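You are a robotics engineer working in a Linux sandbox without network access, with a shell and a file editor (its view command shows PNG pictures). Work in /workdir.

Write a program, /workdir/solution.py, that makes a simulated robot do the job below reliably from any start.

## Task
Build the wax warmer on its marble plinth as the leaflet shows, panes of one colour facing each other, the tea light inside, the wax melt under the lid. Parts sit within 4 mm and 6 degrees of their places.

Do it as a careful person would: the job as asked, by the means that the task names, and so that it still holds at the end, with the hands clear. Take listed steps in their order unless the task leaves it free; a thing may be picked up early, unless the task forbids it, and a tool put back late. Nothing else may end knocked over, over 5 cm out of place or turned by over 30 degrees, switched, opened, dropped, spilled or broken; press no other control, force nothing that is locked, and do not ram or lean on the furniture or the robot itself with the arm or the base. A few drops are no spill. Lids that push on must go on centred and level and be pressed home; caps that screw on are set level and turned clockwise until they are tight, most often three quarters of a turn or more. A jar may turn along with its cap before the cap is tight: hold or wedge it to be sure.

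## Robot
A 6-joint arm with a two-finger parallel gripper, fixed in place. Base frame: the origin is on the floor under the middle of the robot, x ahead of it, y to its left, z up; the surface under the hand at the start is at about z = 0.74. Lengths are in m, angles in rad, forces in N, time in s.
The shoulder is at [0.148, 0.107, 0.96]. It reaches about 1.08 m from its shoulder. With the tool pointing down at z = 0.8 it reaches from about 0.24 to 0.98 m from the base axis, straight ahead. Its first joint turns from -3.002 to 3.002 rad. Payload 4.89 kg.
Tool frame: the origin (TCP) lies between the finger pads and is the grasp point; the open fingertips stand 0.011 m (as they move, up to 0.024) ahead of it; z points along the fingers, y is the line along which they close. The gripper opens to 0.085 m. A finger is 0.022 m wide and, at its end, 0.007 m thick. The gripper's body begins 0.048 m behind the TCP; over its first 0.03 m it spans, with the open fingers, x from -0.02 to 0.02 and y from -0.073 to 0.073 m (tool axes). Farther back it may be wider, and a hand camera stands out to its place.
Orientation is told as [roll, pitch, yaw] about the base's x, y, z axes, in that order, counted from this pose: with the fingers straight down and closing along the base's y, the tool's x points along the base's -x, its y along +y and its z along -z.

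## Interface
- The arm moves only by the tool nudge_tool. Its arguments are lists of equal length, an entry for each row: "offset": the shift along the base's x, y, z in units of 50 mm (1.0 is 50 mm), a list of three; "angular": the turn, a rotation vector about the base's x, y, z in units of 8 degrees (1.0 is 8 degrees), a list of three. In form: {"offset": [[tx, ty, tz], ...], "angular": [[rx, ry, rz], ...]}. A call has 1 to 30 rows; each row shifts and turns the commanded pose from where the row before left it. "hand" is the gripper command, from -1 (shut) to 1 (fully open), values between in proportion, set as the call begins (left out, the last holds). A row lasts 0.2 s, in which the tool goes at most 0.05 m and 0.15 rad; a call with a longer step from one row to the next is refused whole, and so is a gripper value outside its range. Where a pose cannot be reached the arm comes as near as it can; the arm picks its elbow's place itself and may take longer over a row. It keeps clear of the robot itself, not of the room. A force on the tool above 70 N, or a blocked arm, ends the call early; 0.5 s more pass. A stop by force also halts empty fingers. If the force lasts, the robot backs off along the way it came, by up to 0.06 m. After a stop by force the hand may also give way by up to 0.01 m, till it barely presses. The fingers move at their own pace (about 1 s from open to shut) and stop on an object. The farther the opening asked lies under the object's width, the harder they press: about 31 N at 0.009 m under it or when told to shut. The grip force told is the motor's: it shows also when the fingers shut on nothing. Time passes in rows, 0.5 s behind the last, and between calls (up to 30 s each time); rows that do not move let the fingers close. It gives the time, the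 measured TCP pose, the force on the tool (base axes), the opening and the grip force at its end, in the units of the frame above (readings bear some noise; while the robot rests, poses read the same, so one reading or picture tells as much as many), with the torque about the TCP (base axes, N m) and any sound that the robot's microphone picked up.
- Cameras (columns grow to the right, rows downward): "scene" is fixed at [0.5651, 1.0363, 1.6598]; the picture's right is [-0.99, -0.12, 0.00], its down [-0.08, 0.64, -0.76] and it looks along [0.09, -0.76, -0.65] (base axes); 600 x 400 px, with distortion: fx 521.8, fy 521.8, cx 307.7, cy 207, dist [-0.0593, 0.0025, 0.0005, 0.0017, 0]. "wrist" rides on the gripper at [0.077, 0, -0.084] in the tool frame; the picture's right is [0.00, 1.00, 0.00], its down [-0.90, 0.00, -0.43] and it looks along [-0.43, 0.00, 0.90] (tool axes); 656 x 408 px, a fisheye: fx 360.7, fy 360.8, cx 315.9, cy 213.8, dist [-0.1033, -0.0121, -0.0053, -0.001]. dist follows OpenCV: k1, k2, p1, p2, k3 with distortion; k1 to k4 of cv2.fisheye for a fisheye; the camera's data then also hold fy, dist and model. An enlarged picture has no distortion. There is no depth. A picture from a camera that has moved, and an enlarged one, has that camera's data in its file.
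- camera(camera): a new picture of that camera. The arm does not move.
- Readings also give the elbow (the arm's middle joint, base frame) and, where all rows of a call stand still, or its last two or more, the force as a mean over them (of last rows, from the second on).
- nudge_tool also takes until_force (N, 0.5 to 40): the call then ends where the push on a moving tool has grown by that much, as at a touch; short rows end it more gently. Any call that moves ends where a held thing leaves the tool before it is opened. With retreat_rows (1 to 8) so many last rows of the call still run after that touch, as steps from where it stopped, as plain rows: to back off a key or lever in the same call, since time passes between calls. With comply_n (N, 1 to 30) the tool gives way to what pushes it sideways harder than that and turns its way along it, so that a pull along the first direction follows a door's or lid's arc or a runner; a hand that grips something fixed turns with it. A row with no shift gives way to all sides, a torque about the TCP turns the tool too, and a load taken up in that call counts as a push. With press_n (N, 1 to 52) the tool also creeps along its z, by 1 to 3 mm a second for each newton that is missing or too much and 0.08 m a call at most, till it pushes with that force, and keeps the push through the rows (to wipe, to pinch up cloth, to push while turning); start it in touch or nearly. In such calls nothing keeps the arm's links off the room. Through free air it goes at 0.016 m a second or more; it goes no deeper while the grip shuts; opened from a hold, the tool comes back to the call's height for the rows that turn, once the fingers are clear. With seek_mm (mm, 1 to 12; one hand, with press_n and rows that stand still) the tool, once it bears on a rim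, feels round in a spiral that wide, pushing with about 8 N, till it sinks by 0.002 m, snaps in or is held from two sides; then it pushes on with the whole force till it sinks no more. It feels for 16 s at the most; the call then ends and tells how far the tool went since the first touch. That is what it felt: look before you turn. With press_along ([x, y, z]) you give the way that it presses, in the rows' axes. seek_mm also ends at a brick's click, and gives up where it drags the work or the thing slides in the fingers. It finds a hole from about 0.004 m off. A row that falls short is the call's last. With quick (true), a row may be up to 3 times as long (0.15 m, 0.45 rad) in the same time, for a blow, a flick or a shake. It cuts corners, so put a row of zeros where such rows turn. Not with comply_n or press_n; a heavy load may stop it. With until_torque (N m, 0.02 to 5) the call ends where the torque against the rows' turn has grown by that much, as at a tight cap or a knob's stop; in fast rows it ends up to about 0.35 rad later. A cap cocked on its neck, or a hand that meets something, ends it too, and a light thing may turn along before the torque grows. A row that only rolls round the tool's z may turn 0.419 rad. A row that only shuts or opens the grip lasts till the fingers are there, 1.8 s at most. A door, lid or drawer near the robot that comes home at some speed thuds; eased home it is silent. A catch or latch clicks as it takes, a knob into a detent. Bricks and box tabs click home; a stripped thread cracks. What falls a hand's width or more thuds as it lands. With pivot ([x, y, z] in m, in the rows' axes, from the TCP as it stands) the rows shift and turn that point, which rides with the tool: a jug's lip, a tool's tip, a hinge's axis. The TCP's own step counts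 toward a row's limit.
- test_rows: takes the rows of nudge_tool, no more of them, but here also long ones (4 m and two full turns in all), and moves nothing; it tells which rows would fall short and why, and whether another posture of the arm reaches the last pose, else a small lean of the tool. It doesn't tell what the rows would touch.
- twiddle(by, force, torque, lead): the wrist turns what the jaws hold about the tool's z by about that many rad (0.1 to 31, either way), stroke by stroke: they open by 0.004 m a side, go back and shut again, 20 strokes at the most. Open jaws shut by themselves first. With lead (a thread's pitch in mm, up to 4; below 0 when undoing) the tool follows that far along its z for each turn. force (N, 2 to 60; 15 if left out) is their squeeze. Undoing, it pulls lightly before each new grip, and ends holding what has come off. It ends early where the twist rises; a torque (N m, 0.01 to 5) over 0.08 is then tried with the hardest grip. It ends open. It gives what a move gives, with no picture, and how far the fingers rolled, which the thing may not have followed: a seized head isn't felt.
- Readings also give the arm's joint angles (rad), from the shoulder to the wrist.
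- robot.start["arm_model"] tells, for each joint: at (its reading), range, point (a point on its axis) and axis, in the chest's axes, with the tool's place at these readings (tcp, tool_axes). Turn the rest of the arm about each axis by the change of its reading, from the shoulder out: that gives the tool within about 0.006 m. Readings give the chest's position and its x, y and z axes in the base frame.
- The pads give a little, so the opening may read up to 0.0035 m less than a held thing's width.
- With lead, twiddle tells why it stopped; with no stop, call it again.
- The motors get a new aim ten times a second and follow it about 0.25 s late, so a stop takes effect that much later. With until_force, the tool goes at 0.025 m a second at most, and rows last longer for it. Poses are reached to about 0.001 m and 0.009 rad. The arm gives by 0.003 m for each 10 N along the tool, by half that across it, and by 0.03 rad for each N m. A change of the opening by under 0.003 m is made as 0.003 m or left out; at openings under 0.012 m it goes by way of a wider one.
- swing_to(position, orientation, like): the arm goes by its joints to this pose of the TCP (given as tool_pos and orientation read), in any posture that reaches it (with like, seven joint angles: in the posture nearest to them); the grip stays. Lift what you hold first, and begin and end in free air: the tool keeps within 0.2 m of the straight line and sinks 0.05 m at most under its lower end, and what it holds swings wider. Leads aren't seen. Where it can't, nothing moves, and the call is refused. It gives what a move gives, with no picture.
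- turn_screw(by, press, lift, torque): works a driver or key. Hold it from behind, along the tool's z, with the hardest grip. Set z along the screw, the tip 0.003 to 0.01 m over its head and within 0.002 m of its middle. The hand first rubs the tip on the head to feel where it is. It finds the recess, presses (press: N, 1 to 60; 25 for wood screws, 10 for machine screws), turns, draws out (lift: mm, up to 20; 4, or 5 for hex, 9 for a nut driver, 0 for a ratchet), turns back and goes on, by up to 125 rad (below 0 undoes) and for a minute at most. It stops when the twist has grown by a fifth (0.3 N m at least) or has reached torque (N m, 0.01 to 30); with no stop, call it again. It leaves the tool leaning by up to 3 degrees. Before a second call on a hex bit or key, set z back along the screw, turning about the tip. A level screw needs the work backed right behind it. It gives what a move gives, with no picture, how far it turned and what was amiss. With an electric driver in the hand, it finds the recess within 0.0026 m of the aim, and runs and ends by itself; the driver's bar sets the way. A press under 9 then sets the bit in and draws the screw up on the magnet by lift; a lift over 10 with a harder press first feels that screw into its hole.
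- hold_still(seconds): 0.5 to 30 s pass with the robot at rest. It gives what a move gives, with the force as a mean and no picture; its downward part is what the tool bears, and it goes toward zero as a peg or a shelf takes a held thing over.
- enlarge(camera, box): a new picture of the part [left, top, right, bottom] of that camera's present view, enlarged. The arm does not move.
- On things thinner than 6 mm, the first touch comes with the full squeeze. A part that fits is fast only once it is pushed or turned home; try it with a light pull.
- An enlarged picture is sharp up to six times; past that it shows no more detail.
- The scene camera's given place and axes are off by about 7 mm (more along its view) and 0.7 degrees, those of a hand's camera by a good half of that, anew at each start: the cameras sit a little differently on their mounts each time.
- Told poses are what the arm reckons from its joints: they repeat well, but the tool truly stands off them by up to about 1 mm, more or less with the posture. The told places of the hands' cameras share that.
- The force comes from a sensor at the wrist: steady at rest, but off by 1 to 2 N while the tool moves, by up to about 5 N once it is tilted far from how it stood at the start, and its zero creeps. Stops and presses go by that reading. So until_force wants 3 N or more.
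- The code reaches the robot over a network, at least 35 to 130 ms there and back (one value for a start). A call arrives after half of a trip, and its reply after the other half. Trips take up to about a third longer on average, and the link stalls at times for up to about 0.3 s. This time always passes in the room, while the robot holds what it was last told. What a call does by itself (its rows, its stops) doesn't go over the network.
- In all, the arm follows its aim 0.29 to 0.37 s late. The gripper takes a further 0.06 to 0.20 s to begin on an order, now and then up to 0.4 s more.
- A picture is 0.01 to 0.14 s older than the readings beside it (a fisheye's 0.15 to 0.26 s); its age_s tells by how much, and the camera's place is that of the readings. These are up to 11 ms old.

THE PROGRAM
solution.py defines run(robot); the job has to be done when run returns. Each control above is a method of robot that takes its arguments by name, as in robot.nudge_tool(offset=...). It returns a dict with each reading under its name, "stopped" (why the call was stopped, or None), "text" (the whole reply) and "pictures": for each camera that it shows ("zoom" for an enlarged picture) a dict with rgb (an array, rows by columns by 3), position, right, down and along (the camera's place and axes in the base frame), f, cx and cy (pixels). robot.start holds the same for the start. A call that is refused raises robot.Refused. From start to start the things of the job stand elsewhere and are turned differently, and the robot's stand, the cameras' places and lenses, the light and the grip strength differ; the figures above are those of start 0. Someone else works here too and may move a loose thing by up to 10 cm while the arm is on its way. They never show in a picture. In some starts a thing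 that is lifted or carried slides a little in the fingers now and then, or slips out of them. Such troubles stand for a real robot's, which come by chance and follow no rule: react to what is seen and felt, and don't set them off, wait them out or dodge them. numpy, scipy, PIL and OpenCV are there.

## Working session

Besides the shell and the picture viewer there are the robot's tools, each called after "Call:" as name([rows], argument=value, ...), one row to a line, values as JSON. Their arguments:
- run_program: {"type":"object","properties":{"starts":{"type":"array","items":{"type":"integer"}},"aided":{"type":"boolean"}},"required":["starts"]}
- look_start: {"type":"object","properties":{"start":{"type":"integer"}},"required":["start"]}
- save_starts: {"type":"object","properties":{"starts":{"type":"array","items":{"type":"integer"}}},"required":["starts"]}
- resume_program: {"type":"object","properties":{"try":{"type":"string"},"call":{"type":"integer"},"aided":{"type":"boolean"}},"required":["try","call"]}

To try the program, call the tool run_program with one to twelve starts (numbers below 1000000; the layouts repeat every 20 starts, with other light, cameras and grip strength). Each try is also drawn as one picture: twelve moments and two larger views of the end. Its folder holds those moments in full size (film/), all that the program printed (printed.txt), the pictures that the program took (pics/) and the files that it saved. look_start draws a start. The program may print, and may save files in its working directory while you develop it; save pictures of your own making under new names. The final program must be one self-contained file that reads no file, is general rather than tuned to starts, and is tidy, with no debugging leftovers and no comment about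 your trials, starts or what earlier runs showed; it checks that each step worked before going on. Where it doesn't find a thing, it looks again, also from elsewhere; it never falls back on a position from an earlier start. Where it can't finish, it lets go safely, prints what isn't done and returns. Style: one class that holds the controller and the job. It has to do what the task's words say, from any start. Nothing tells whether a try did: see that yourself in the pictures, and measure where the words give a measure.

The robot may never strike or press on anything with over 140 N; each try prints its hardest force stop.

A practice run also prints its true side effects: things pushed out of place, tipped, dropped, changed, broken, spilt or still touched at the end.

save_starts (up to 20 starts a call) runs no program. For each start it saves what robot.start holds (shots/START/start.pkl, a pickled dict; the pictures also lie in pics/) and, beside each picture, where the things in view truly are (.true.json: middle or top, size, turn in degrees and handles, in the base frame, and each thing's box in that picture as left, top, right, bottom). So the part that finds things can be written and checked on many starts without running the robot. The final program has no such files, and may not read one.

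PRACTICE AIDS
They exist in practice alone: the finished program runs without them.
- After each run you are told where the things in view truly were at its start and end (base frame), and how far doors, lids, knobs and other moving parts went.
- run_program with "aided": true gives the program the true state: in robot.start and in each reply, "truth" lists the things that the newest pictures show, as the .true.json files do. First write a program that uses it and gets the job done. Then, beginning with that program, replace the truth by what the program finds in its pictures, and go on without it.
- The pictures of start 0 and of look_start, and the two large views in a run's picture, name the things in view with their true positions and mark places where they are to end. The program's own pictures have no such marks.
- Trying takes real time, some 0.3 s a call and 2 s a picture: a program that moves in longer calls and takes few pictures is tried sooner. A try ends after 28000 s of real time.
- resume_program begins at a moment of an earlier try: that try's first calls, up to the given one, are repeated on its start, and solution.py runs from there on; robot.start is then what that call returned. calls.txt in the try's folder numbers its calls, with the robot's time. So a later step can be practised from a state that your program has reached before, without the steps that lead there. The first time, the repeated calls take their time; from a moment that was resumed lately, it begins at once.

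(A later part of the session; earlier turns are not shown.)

View /workdir/m.png

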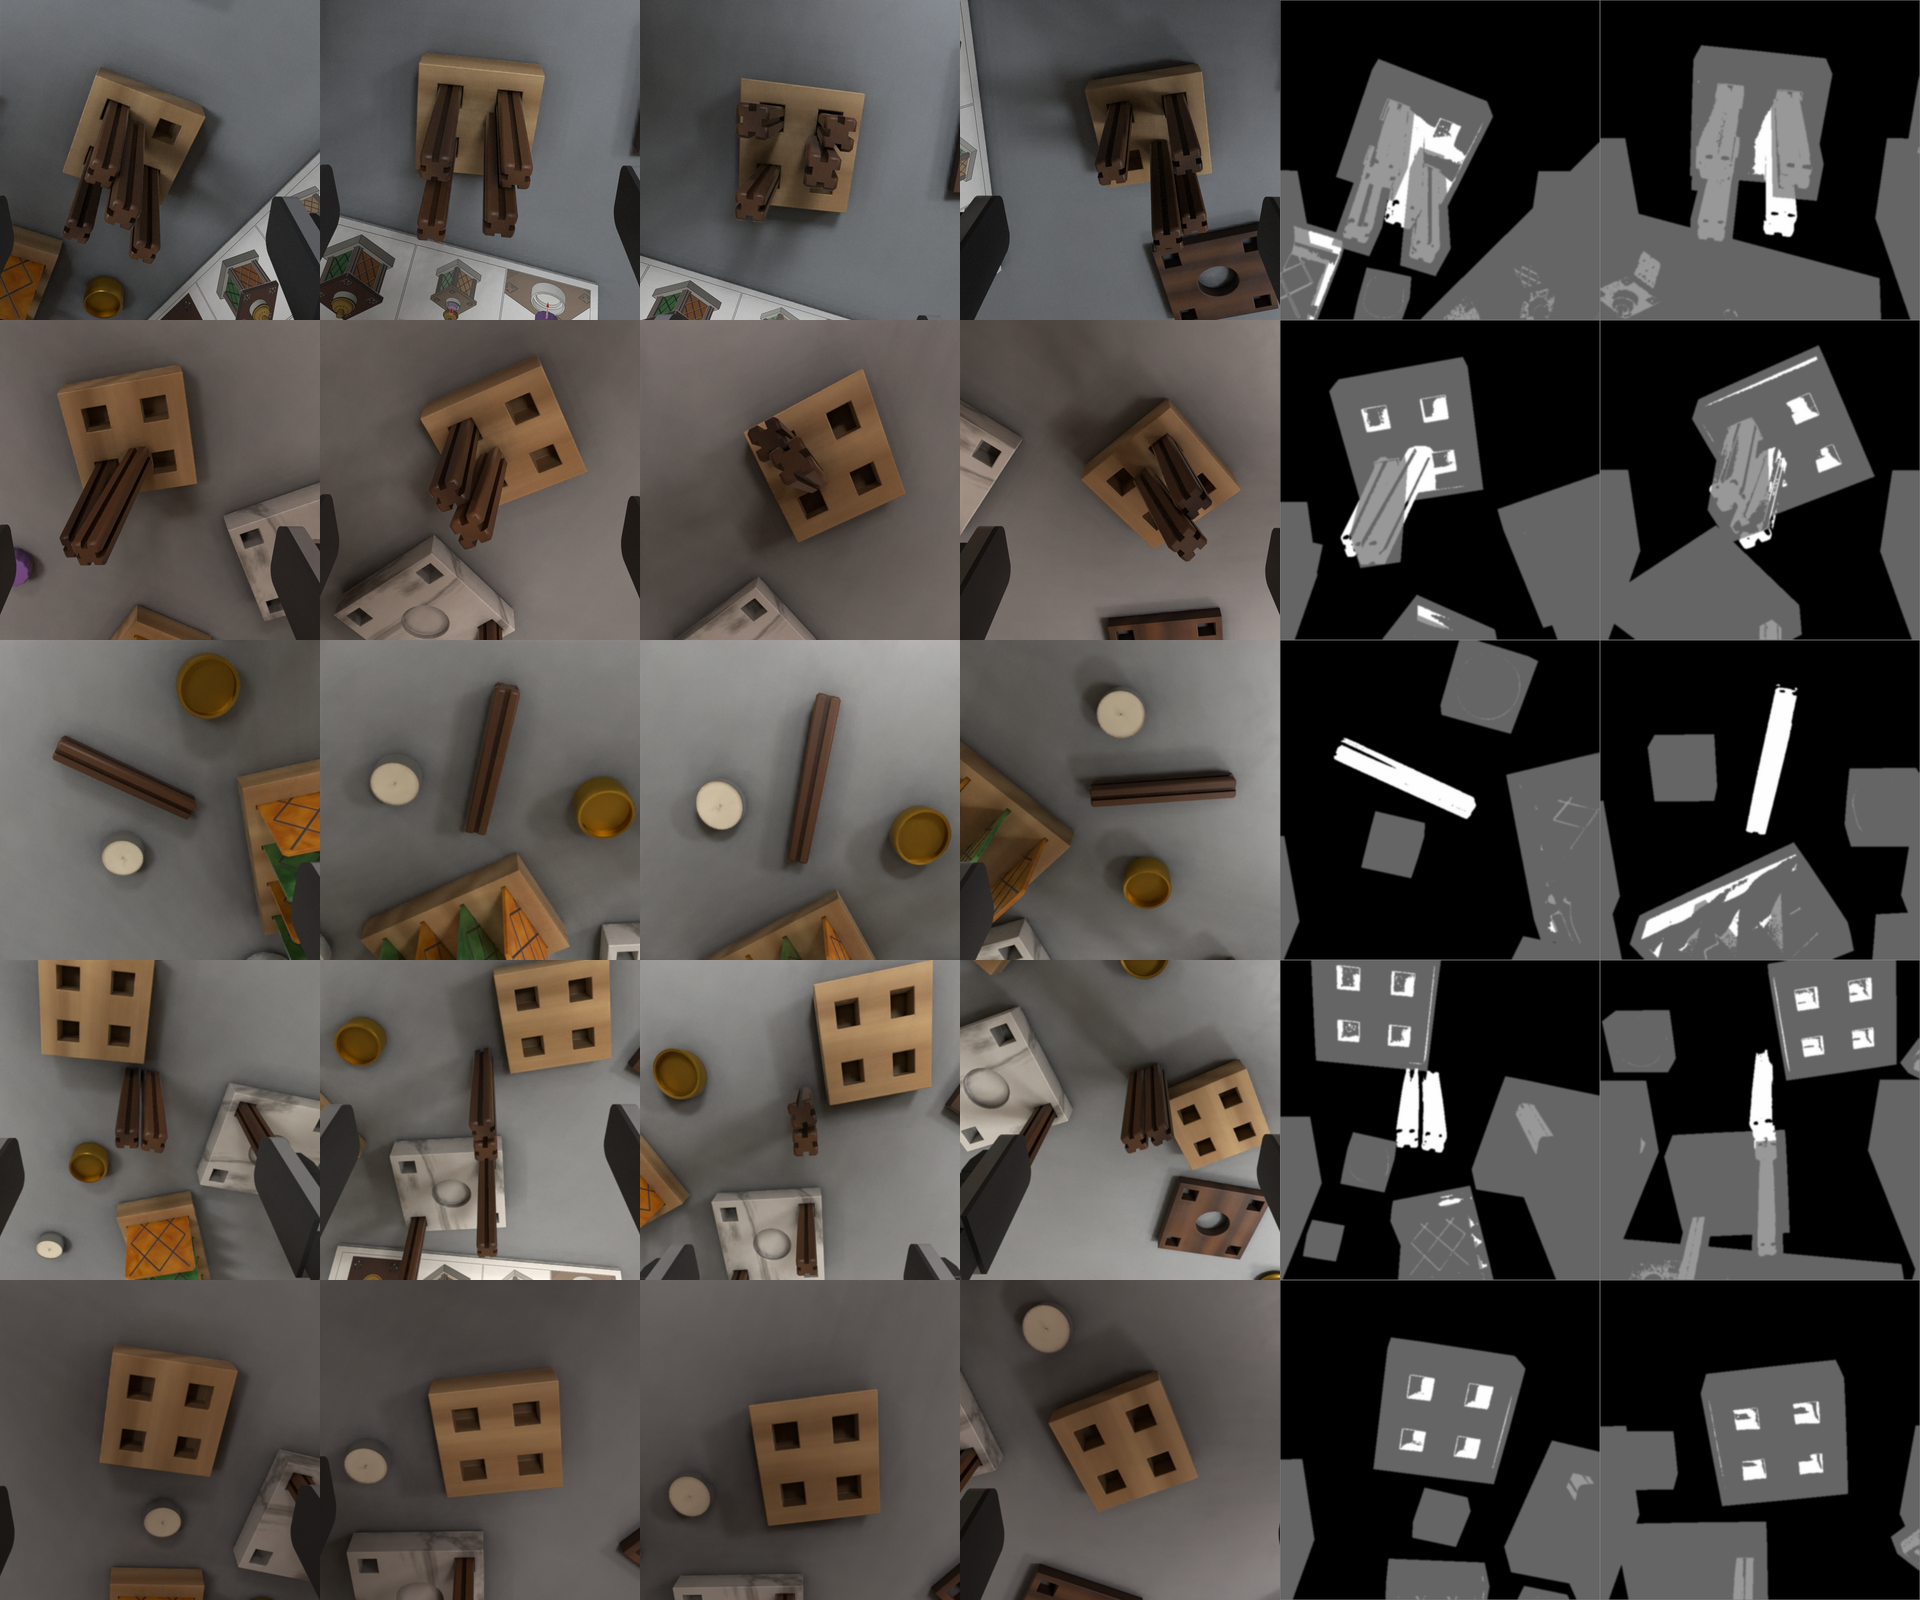

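```bash
cd /workdir && ls && wc -l src/*.py && cat src/a_head.py
```

```text
a.txt
b.txt
build.sh
cal3.npy
data.py
dbg.py
fitdata.py
m.png
m1.py
m2.py
mont.py
old
pics
probe.sh
probe_base.py
probe_survey.py
q.py
runs
shots
solution.py
src
start0
summ.sh
t1.py
t10.py
t11.py
t12.py
t13.py
t14.py
t15.py
t16.py
t17.py
t18.py
t19.py
t2.py
t20.py
t21.py
t22.py
t23.py
t24.py
t3.py
t4.py
t5.py
t6.py
t7.py
t8.py
t9.py
uniq.txt
vis.py
  443 src/a_head.py
  389 src/b_vision.py
  685 src/c_job.py
   63 src/p.py
   15 src/p1.py
   46 src/p2.py
   45 src/p3.py
   18 src/p4.py
   61 src/z_dev.py
 1765 total
"""Builds the wax warmer on its plinth, in the order of the leaflet.

Every part is found by fitting its known edges to pictures of the hand camera,
which is calibrated on the plinth first. A part is measured again in the fingers
before it is lowered into its place by feel, and is looked at afterwards.

Poses are 4 x 4 matrices. A part's frame lies in the middle of its foot, z up.
"""
import itertools
import math
from types import SimpleNamespace as Record

import cv2
import numpy as np
from scipy.ndimage import gaussian_filter, map_coordinates
from scipy.optimize import least_squares
from scipy.spatial.transform import Rotation

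MM = 1e-3
DEG = math.pi / 180
QUARTER = math.pi / 2
TABLE = 0.74


# ---------------------------------------------------------------- geometry

def shift(x=0.0, y=0.0, z=0.0):
    pose = np.eye(4)
    pose[:3, 3] = x, y, z
    return pose


def turn(x=0.0, y=0.0, z=0.0):
    """The turn by a rotation vector."""
    pose = np.eye(4)
    pose[:3, :3] = Rotation.from_rotvec([x, y, z]).as_matrix()
    return pose


def level(x, y, z, yaw=0.0):
    return shift(x, y, z) @ turn(z=yaw)


def twist(six):
    return shift(*six[:3]) @ turn(*six[3:6])


def inverse(pose):
    return np.linalg.inv(pose)


def moved(pose, points):
    return np.asarray(points) @ pose[:3, :3].T + pose[:3, 3]


def yaw_of(pose):
    return math.atan2(pose[1, 0], pose[0, 0])


def tilt_of(pose):
    return math.acos(min(1.0, max(-1.0, pose[2, 2])))


def wrap(angle, period=2 * math.pi):
    return (angle + period / 2) % period - period / 2


def apart(a, b):
    """Level distance between two poses."""
    return float(np.linalg.norm(a[:2, 3] - b[:2, 3]))


def box(pose, low, high):
    """A box from corner to corner in the frame of pose, as its middle and half sizes."""
    low, high = np.asarray(low, float), np.asarray(high, float)
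    return pose @ shift(*(low + high) / 2), np.abs(high - low) / 2


def box_points(boxes, spacing):
    """Points that cover the faces of the boxes."""
    points = []
    for pose, half in boxes:
        axes = [np.linspace(-h, h, max(2, int(math.ceil(2 * h / spacing)) + 1)) for h in half]
        grid = np.stack(np.meshgrid(*axes), -1).reshape(-1, 3)
        points.append(moved(pose, grid[(np.abs(grid) > half - 1e-9).any(1)]))
    return np.concatenate(points)


def distance_to(boxes, points):
    """Distance from each point to the nearest box; below zero inside one."""
    nearest = np.full(len(points), 1.0)
    for pose, half in boxes:
        over = np.abs((points - pose[:3, 3]) @ pose[:3, :3]) - half
        outside = np.linalg.norm(np.maximum(over, 0), axis=1)
        nearest = np.minimum(nearest, outside + np.minimum(over.max(1), 0))
    return nearest


def hidden_by(boxes, eye, points):
    """Which points have one of the boxes between them and the eye."""
    hidden = np.zeros(len(points), bool)
    for pose, half in boxes:
        start = (eye - pose[:3, 3]) @ pose[:3, :3]
        way = (points - eye) @ pose[:3, :3] + 1e-12
        a, b = (-half - start) / way, (half - start) / way
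        enter, leave = np.minimum(a, b).max(1), np.maximum(a, b).min(1)
        hidden |= (enter < leave) & (leave > 0) & (enter < 0.992)
    return hidden


# ------------------------------------------------------------ edge models
# An edge model has a row for each point on an edge: the point, the edge's
# direction, the normals of the two faces that meet there, and whether the edge
# also shows as a crease when both faces are seen. Sizes are given in mm, and a
# face by its normal's angle from z: 0 a top, 90 an outer and -90 an inner wall.

def edge_rows(points, directions, normal_a, normal_b, crease):
    columns = np.broadcast_arrays(np.asarray(points) * MM, directions, normal_a, normal_b)
    return np.column_stack(columns + (np.full(len(points), float(crease)),))


def face(outward, angle):
    return np.asarray(outward) * math.sin(angle * DEG) + np.array([0, 0, math.cos(angle * DEG)])


def line(a, b, normal_a, normal_b, spacing=2.0, crease=True):
    a, b = np.asarray(a, float), np.asarray(b, float)
    length = np.linalg.norm(b - a)
    count = max(1, round(length / spacing))
    along = (np.arange(count)[:, None] + 0.5) / count
    return edge_rows(a + along * (b - a), (b - a) / length, normal_a, normal_b, crease)


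def ring(radius, z, faces, spacing=2.0, crease=True):
    angles = np.linspace(0, 2 * math.pi, round(2 * math.pi * radius / spacing), endpoint=False)
    outward = np.column_stack([np.cos(angles), np.sin(angles), 0 * angles])
    return edge_rows(radius * outward + [0, 0, z], np.cross([0, 0, 1], outward),
                     face(outward, faces[0]), face(outward, faces[1]), crease)


def placed(pose, edges):
    turned = edges[:, 3:12].reshape(-1, 3) @ pose[:3, :3].T
    return np.column_stack([moved(pose, edges[:, :3]), turned.reshape(-1, 9), edges[:, 12]])


def around(edges, times=4):
    return np.vstack([placed(turn(z=2 * math.pi * k / times), edges) for k in range(times)])


def side(x, span, z, faces, spacing=2.0, crease=True):
    """A level edge that faces +x and runs over the span in y."""
    return line((x, span[0], z), (x, span[1], z), face([1, 0, 0], faces[0]),
                face([1, 0, 0], faces[1]), spacing, crease)


def rectangle(half_x, half_y, z, faces, spacing=2.0):
    return np.vstack([
        around(side(half_x, (1.5 - half_y, half_y - 1.5), z, faces, spacing), 2),
        placed(turn(z=QUARTER), around(side(half_y, (1.5 - half_x, half_x - 1.5), z, faces, spacing), 2))])


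def slab(half_x, half_y, height):
    return np.vstack([rectangle(half_x - 0.2, half_y - 0.2, height - 0.2, (0, 90), 3.0),
                      rectangle(half_x - 0.2, half_y - 0.2, 0.2, (90, 180), 3.0)])


def post_edges():
    """The edges of a post, which has chamfers and a groove on each side."""
    parts = [side(5, (-1.6, 1.6), 124, (0, 90), 0.5)]
    for s in (-1, 1):
        span = (2.6 * s, 6.6 * s)
        parts += [side(9, span, 122, (45, 90), 0.6, crease=False),
                  side(7.1, span, 124, (0, 45), 1.2),
                  line((5.3, 2.1 * s, 124), (7, 2.1 * s, 124), (0, 0, 1), (0, -s, 0), 0.45),
                  line((7.2, 2.1 * s, 123.9), (8.8, 2.1 * s, 122.2), (0.7, 0, 0.7), (0, -s, 0), 0.6),
                  line((9, 2.1 * s, 4), (9, 2.1 * s, 121), (1, 0, 0), (0, -s, 0), 4.0),
                  line((9, 7.1 * s, 4), (9, 7.1 * s, 121), (1, 0, 0), (0.7, 0.7 * s, 0), 4.0, crease=False),
                  side(9, span, 2, (90, 135), 0.4, crease=False),
                  side(7.1, span, 0, (135, 180), 0.4, crease=False)]
    return around(np.vstack(parts))


def pane_edges():
    """The edges of a pane, which stands in its x-z plane and has its corners cut off."""
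    outline = [(-37, 0), (37, 0), (40, 3), (40, 85), (37, 88), (-37, 88), (-40, 85), (-40, 3)]
    normals = [np.array([math.sin(k * 45 * DEG), 0, -math.cos(k * 45 * DEG)]) for k in range(8)]
    parts = []
    for k, (x, z) in enumerate(outline):
        next_x, next_z = outline[(k + 1) % 8]
        parts.append(line((x, -1, z), (x, 1, z), normals[k - 1], normals[k], 0.2, crease=False))
        if k % 2 == 0:
            parts += [line((x, 1.5 * s, z), (next_x, 1.5 * s, next_z), normals[k], (0, s, 0), 3.0, crease=False)
                      for s in (-1, 1)]
    return np.vstack(parts)


def leaflet_edges():
    """The outline of the leaning sheet, from the middle of its foot; it faces -x."""
    corners = [(0, -210, 0.5), (0, 210, 0.5), (134, 210, 265), (134, -210, 265)]
    normal = face([-1, 0, 0], LEAFLET_SLOPE / DEG)
    return np.vstack([line(corners[k - 1], corners[k], normal, -normal, 8.0) for k in range(4)])


def leaflet_foot():
    """The sheet's foot. Rows that run across it beyond its ends count against longer edges."""
    foot = side(0, (-330, 330), 0, (0, 90), 4.0)
    foot[np.abs(foot[:, 1]) > 0.21, 3:6] = 1, 0, 0
    return foot


# --------------------------------------------------------------- the parts

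LEAFLET_SLOPE = 63.2 * DEG
QUADRANTS = ((1, 1), (1, -1), (-1, 1), (-1, -1))
CORNERS = [(46 * MM * x, 46 * MM * y) for x, y in QUADRANTS]
BLOCK_HOLES = [shift(24 * MM * x, 24 * MM * y, 8 * MM) for x, y in QUADRANTS]
STAND_SLOTS = [shift(0, y * MM, 8 * MM) for y in (-60, -20, 20, 60)]
SLOT_MOUTH = rectangle(41, 2.3, 18, (0, -90), 6.0)
POST_TOP = post_edges()[post_edges()[:, 2] > 0.1]

# Colours are log(R / G) and log(G / B) against the grey of the table: a middle and its leeway.
COLOURS = {
    "pale": ((0.03, 0.04), (0.1, 0.12)), "cream": ((0.06, 0.12), (0.08, 0.1)),
    "purple": ((0.36, -0.52), (0.25, 0.34)), "brass": ((0.36, 1.3), (0.27, 0.65)),
    "walnut": ((0.43, 0.4), (0.24, 0.27)), "oak": ((0.24, 0.35), (0.15, 0.17)),
    "orange": ((0.58, 1.15), (0.3, 0.62)), "green": ((-0.44, 0.72), (0.38, 0.55)),
}


def kind_of_thing(size, sides, edges, colours, patch, coarse=None, boxes=None, reversible=False, grain=1):
    """Size in mm; how many of its sides look alike (0: round); its edges; its colours and the patch
    that shows them; coarse edges to seek it by; the boxes it fills; whether either end may be up; and
    how rough its edges are."""
    size = np.array(size) * MM
    spins = [turn(z=2 * math.pi * k / (sides or 24)) for k in range(sides or 24)]
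    flips = [shift(z=size[2]) @ turn(x=math.pi) @ spin for spin in spins if reversible]
    return Record(size=size, sides=sides, edges=np.vstack(edges), colours=colours.split(), patch=patch[:, :3],
                  coarse=np.vstack(edges) if coarse is None else coarse, spins=spins, likenesses=spins + flips,
                  reversible=reversible, grain=grain,
                  boxes=boxes or [box(np.eye(4), size * [-0.5, -0.5, 0], size * [0.5, 0.5, 1])])


def spots(radius, z):
    return ring(radius, z, (0, 0), radius / 3)


def holes(half, z):
    return np.vstack([placed(shift(*corner), rectangle(half, half, z, (0, -90), 1.5)) for corner in CORNERS])


KINDS = {
    "plinth": kind_of_thing(
        (128, 128, 28), 4, [slab(64, 64, 28), holes(9.5, 27.8), ring(23.7, 27.8, (0, -90), 3.0)],
        "pale", spots(33, 28)),
    "leaflet": kind_of_thing(
        (193, 420, 265), 1, [leaflet_edges()], "pale", side(-15, (-200, 200), 0, (0, 0), 10),
        coarse=leaflet_foot(),
        boxes=[box(turn(y=-LEAFLET_SLOPE), (0, -0.21, -0.06), (0.297, 0.21, 0)),
               box(np.eye(4), (0.06, -0.21, 0), (0.195, 0.21, 0.12))]),
    "post block": kind_of_thing(
        (100, 100, 30), 4, [slab(50, 50, 30)], "oak", rectangle(44, 44, 30, (0, 0), 12)),
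    "pane stand": kind_of_thing(
        (100, 160, 26), 2, [slab(50, 80, 26)] + [placed(slot, SLOT_MOUTH) for slot in STAND_SLOTS],
        "oak", rectangle(46, 75, 26, (0, 0), 12), coarse=slab(50, 80, 26)),
    "candle cup": kind_of_thing(
        (46, 46, 23), 0, [ring(22.4, 23, (0, 90)), ring(20.1, 23, (0, -90)), ring(22.6, 0.3, (90, 180))],
        "brass", spots(12, 20)),
    "tea light": kind_of_thing(
        (38, 38, 15), 0, [ring(19.1, 15, (0, 90), 1.5), ring(18.1, 14.8, (0, -90), 3.0),
                          ring(19, 0.2, (90, 180), 1.5)],
        "cream", spots(11, 15)),
    "post": kind_of_thing(
        (18, 18, 124), 4, [post_edges()], "walnut", spots(3, 124),
        coarse=rectangle(8.3, 8.3, 124, (0, 90), 2.0), reversible=True),
    "pane": kind_of_thing(
        (80, 3, 88), 2, [pane_edges()], "orange green", line((-32, 0, 82), (32, 0, 82), 0, 0, 3),
        coarse=line((-38, 0, 88), (38, 0, 88), (0, 0, 1), (0, 1, 0), 5.0), reversible=True),
    "top frame": kind_of_thing(
        (128, 128, 14), 4, [slab(64, 64, 14), holes(10.1, 13.8), ring(23.9, 13.8, (0, -90))],
        "walnut", spots(36, 14), reversible=True),
    "melting dish": kind_of_thing(
        (58, 58, 26), 0, [ring(29, 25, (30, 90)), ring(25.7, 26, (0, -90)), ring(28.6, 8, (90, 180))],
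        "pale", spots(14, 16)),
    "wax melt": kind_of_thing(
        (38, 38, 19), 0, [ring(18.3, 18.4, (0, 90), 1.5, crease=False), ring(18.3, 0.5, (90, 180), 1.5)],
        "purple", spots(11, 19), reversible=True, grain=2),
    "lid": kind_of_thing(
        (58, 58, 38), 0, [ring(29, 8.5, (20, 90)), ring(28.8, 6.5, (90, 180)), ring(25.4, 10, (20, 90)),
                          ring(7.6, 37, (30, 90), crease=False)],
        "brass", spots(21, 18)),
}


def new_thing(kind, host=None, place=np.eye(4)):
    """A thing that stands at a place in its host, or by itself; it is not found yet."""
    return Record(name=kind, sort=kind, kind=KINDS[kind], colours=KINDS[kind].colours, host=host,
                  pose=place if host is None else host.pose @ place, found=False, fitted=False,
                  misses=0, views=[], failed_grips=[])


def body(thing, pose=None):
    """The boxes that a thing fills."""
    return [((thing.pose if pose is None else pose) @ middle, half) for middle, half in thing.kind.boxes]


def middle_of(thing, pose=None):
    return (thing.pose if pose is None else pose) @ shift(z=thing.kind.size[2] / 2)


def lies_at(thing, pose, goal, distance, angle):
    """Whether the pose is the goal, within a distance and an angle, or looks the same."""
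    off = inverse(middle_of(thing, goal)) @ middle_of(thing, pose)
    angles = [Rotation.from_matrix((off @ like)[:3, :3]).magnitude() if thing.kind.sides else tilt_of(off @ like)
              for like in thing.kind.likenesses]
    return np.linalg.norm(off[:3, 3]) < distance and min(angles) < angle


def laid_flat(thing, pose, boxes):
    """The pose with a face flat on the table or on one of the boxes, if it is nearly so."""
    axis = max(np.vstack([pose[:3, :3].T, -pose[:3, :3].T]), key=lambda axis: axis[2])
    middle = middle_of(thing, pose)[:3, 3]
    flat = shift(*middle) @ turn(*np.cross(axis, [0, 0, 1])) @ shift(*-middle) @ pose
    tops = [TABLE] + [each[2, 3] + half[2] for each, half in boxes if apart(each, shift(*middle)) < half.max()]
    gap = min(box_points(body(thing, flat), 1)[:, 2].min() - np.array(tops), key=abs)
    return shift(z=-gap) @ flat if axis[2] > math.cos(3 * DEG) and abs(gap) < 2 * MM else pose


def seat_of(step):
    """The pose that a step gives its part."""
    return step.place if step.host is None else step.host.pose @ step.place


# ------------------------------------------------------------ arm and hand
# The hand's frame lies in the TCP. With the fingers straight down, z is up, y is
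# the line along which they close, and the camera sits on the -x side.

SHOULDER = np.array([0.06, 0.0, 0.96])
UPPER_ARM, FOREARM = 0.425, 0.392
PAD = 11 * MM


def tip_length(opening):
    """How far the fingertips stand ahead of the TCP; they swing on links."""
    link, shut = 0.05715, -5.5 * DEG
    sine = math.sin(shut) + opening / 2 / link
    return 0.0243 - link * (math.cos(shut) - math.sqrt(1 - sine * sine))


def finger_boxes(hand, opening):
    tip, half = -tip_length(opening), opening / 2
    return [each for s in (-1, 1) for each in (
        box(hand, (-PAD, s * half, tip), (PAD, s * (half + 0.0075), tip + 0.039)),
        box(hand, (-0.0135, s * (half + 0.007), tip + 0.017), (0.0135, s * (half + 0.018), tip + 0.05)),
        box(hand, (-0.02, s * (half + 0.002), tip + 0.04), (0.02, s * (half + 0.031), 0.05)))]


def hand_points(opening):
    """Points on the fingers, the gripper's body, the camera and the wrist."""
    origin = np.eye(4)
    bulk = [box(origin, (-0.02, -0.073, 0.048), (0.02, 0.073, 0.078)),
            box(origin, (-0.04, -0.065, 0.078), (0.04, 0.065, 0.12)),
            box(origin, (-0.104, -0.025, 0.068), (-0.04, 0.025, 0.125)),
            box(origin, (-0.045, -0.045, 0.12), (0.045, 0.045, 0.3))]
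    return np.vstack([box_points(finger_boxes(origin, opening), 9 * MM), box_points(bulk, 20 * MM)])


def arm_at(hand):
    """The reach that the arm has to spare at this pose, and points under its wrist and forearm."""
    wrist = moved(hand, [0, 0, 0.242]) - SHOULDER
    heading = math.atan2(wrist[1], wrist[0]) - math.asin(0.134 / max(math.hypot(*wrist[:2]), 0.135))
    ahead, aside = turn(z=heading)[:3, :2].T
    link = np.cross(aside, hand[:3, 2])
    joint = wrist - 0.1 * link / np.linalg.norm(link)
    out, up = joint @ ahead, joint[2]
    span = math.hypot(out, up)
    bend = math.acos(np.clip((UPPER_ARM ** 2 + span ** 2 - FOREARM ** 2) / (2 * UPPER_ARM * span), -1, 1))
    elbow = UPPER_ARM * face(ahead, (math.atan2(out, up) - bend) / DEG)
    inner = joint - 0.127 * aside
    line_of_arm = np.vstack([np.linspace(joint, inner - 0.04 * aside, 6), np.linspace(inner, elbow, 12)])
    skin = 0.05 * np.array([[0, 0, -1.1], ahead, -ahead, aside, -aside])
    roll = wrap(math.atan2(link @ hand[:3, 1], link @ hand[:3, 0]) + yaw_of(hand)) - yaw_of(hand)
    spare = min(UPPER_ARM + FOREARM - span, span - 0.17, out - 0.08, 0.1 * (165 * DEG - abs(roll)),
                0.3 * (np.linalg.norm(link) - 0.51))
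    return spare, (SHOULDER + line_of_arm[:, None] + skin).reshape(-1, 3)


def new_grip(width, lean, x, y, z, edgewise=False):
    """A grip, given in mm and degrees: the hand leans about its closing line, with the middle of its
    fingertips at x, y, z of the part. It closes along the part's y or, edgewise, along its x."""
    tips = turn(z=QUARTER * edgewise) @ shift(x * MM, y * MM, z * MM)
    return Record(width=width * MM, edgewise=edgewise, tips=tips[:3, 3],
                  pose=tips @ turn(y=lean * DEG) @ shift(z=tip_length(width * MM)))


def top_grips(width, height, y=0, reach=11):
    """Grips from above, with the fingertips at a height over the part's foot; a leaning tip's lower
    corner goes past the part's middle by reach."""
    return [new_grip(width, lean, np.sign(lean) * (reach - 11) * math.cos(lean * DEG), y,
                     height + PAD / MM * abs(math.sin(lean * DEG))) for lean in (0, -8, 8, -16, 16, -24, 24, -32, 32)]


def slant_grips(width, reach, z, edgewise=False):
    """Grips for a part that has fallen over; the tips go past its middle by no more than reach."""
    return [new_grip(width, s * lean, s * (PAD / MM * math.cos(lean * DEG) - reach), 0, z, edgewise)
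            for lean in (16, 28, 36, 44, 52, 60, 68) for s in (-1, 1)]


# For each part the grips to build it in with, and those that only serve to stand it up again.
GRIPS = {
    "candle cup": (top_grips(45.6, 9, reach=6), slant_grips(45.6, 11, 12)),
    "tea light": (top_grips(38.1, 6, reach=6), slant_grips(38.1, 10, 12)),
    "post": (top_grips(18, 100), slant_grips(18, 7, 95) + slant_grips(18, 7, 65)),
    "pane": (top_grips(3, 63), slant_grips(3, -12, 58) + slant_grips(3, -18, 42) + [
        grip for reach in (9, 1) for z in (52, 70) for grip in slant_grips(80, reach, z, True)]),
    "top frame": (top_grips(43, 2, -42.5, reach=6), []),
    "melting dish": (top_grips(58, 11, reach=6), slant_grips(58, 11, 14)),
    "wax melt": (top_grips(37.2, 9.5, reach=6), slant_grips(37.2, 11, 12)),
    "lid": (top_grips(15.6, 26, reach=6), slant_grips(15.6, 8, 32)),
}


def between(start, goal, stride, swing):
    """Even steps from start to goal, the short way through yaw 0."""
    angles = [Rotation.from_matrix(pose[:3, :3]).as_euler("xyz") for pose in (start, goal)]
    count = math.ceil(max(np.linalg.norm(goal[:3, 3] - start[:3, 3]) / stride,
                          np.abs(angles[1] - angles[0]).sum() / swing, 0.5))
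    steps = np.tile(np.eye(4), (count, 1, 1))
    steps[:, :3, :3] = Rotation.from_euler("xyz", np.linspace(*angles, count + 1)[1:]).as_matrix()
    steps[:, :3, 3] = np.linspace(start[:3, 3], goal[:3, 3], count + 1)[1:]
    return list(steps)


def within_reach(hand, pull=0.0):
    """The pose drawn toward the robot by pull, and on till the arm reaches it."""
    inward = SHOULDER[:2] - hand[:2, 3]
    inward /= np.linalg.norm(inward)
    for extra in np.arange(0, 0.3, 0.005):
        drawn = shift(*(pull + extra) * inward) @ hand
        if arm_at(drawn)[0] > 4 * MM:
            return drawn
    return hand
```

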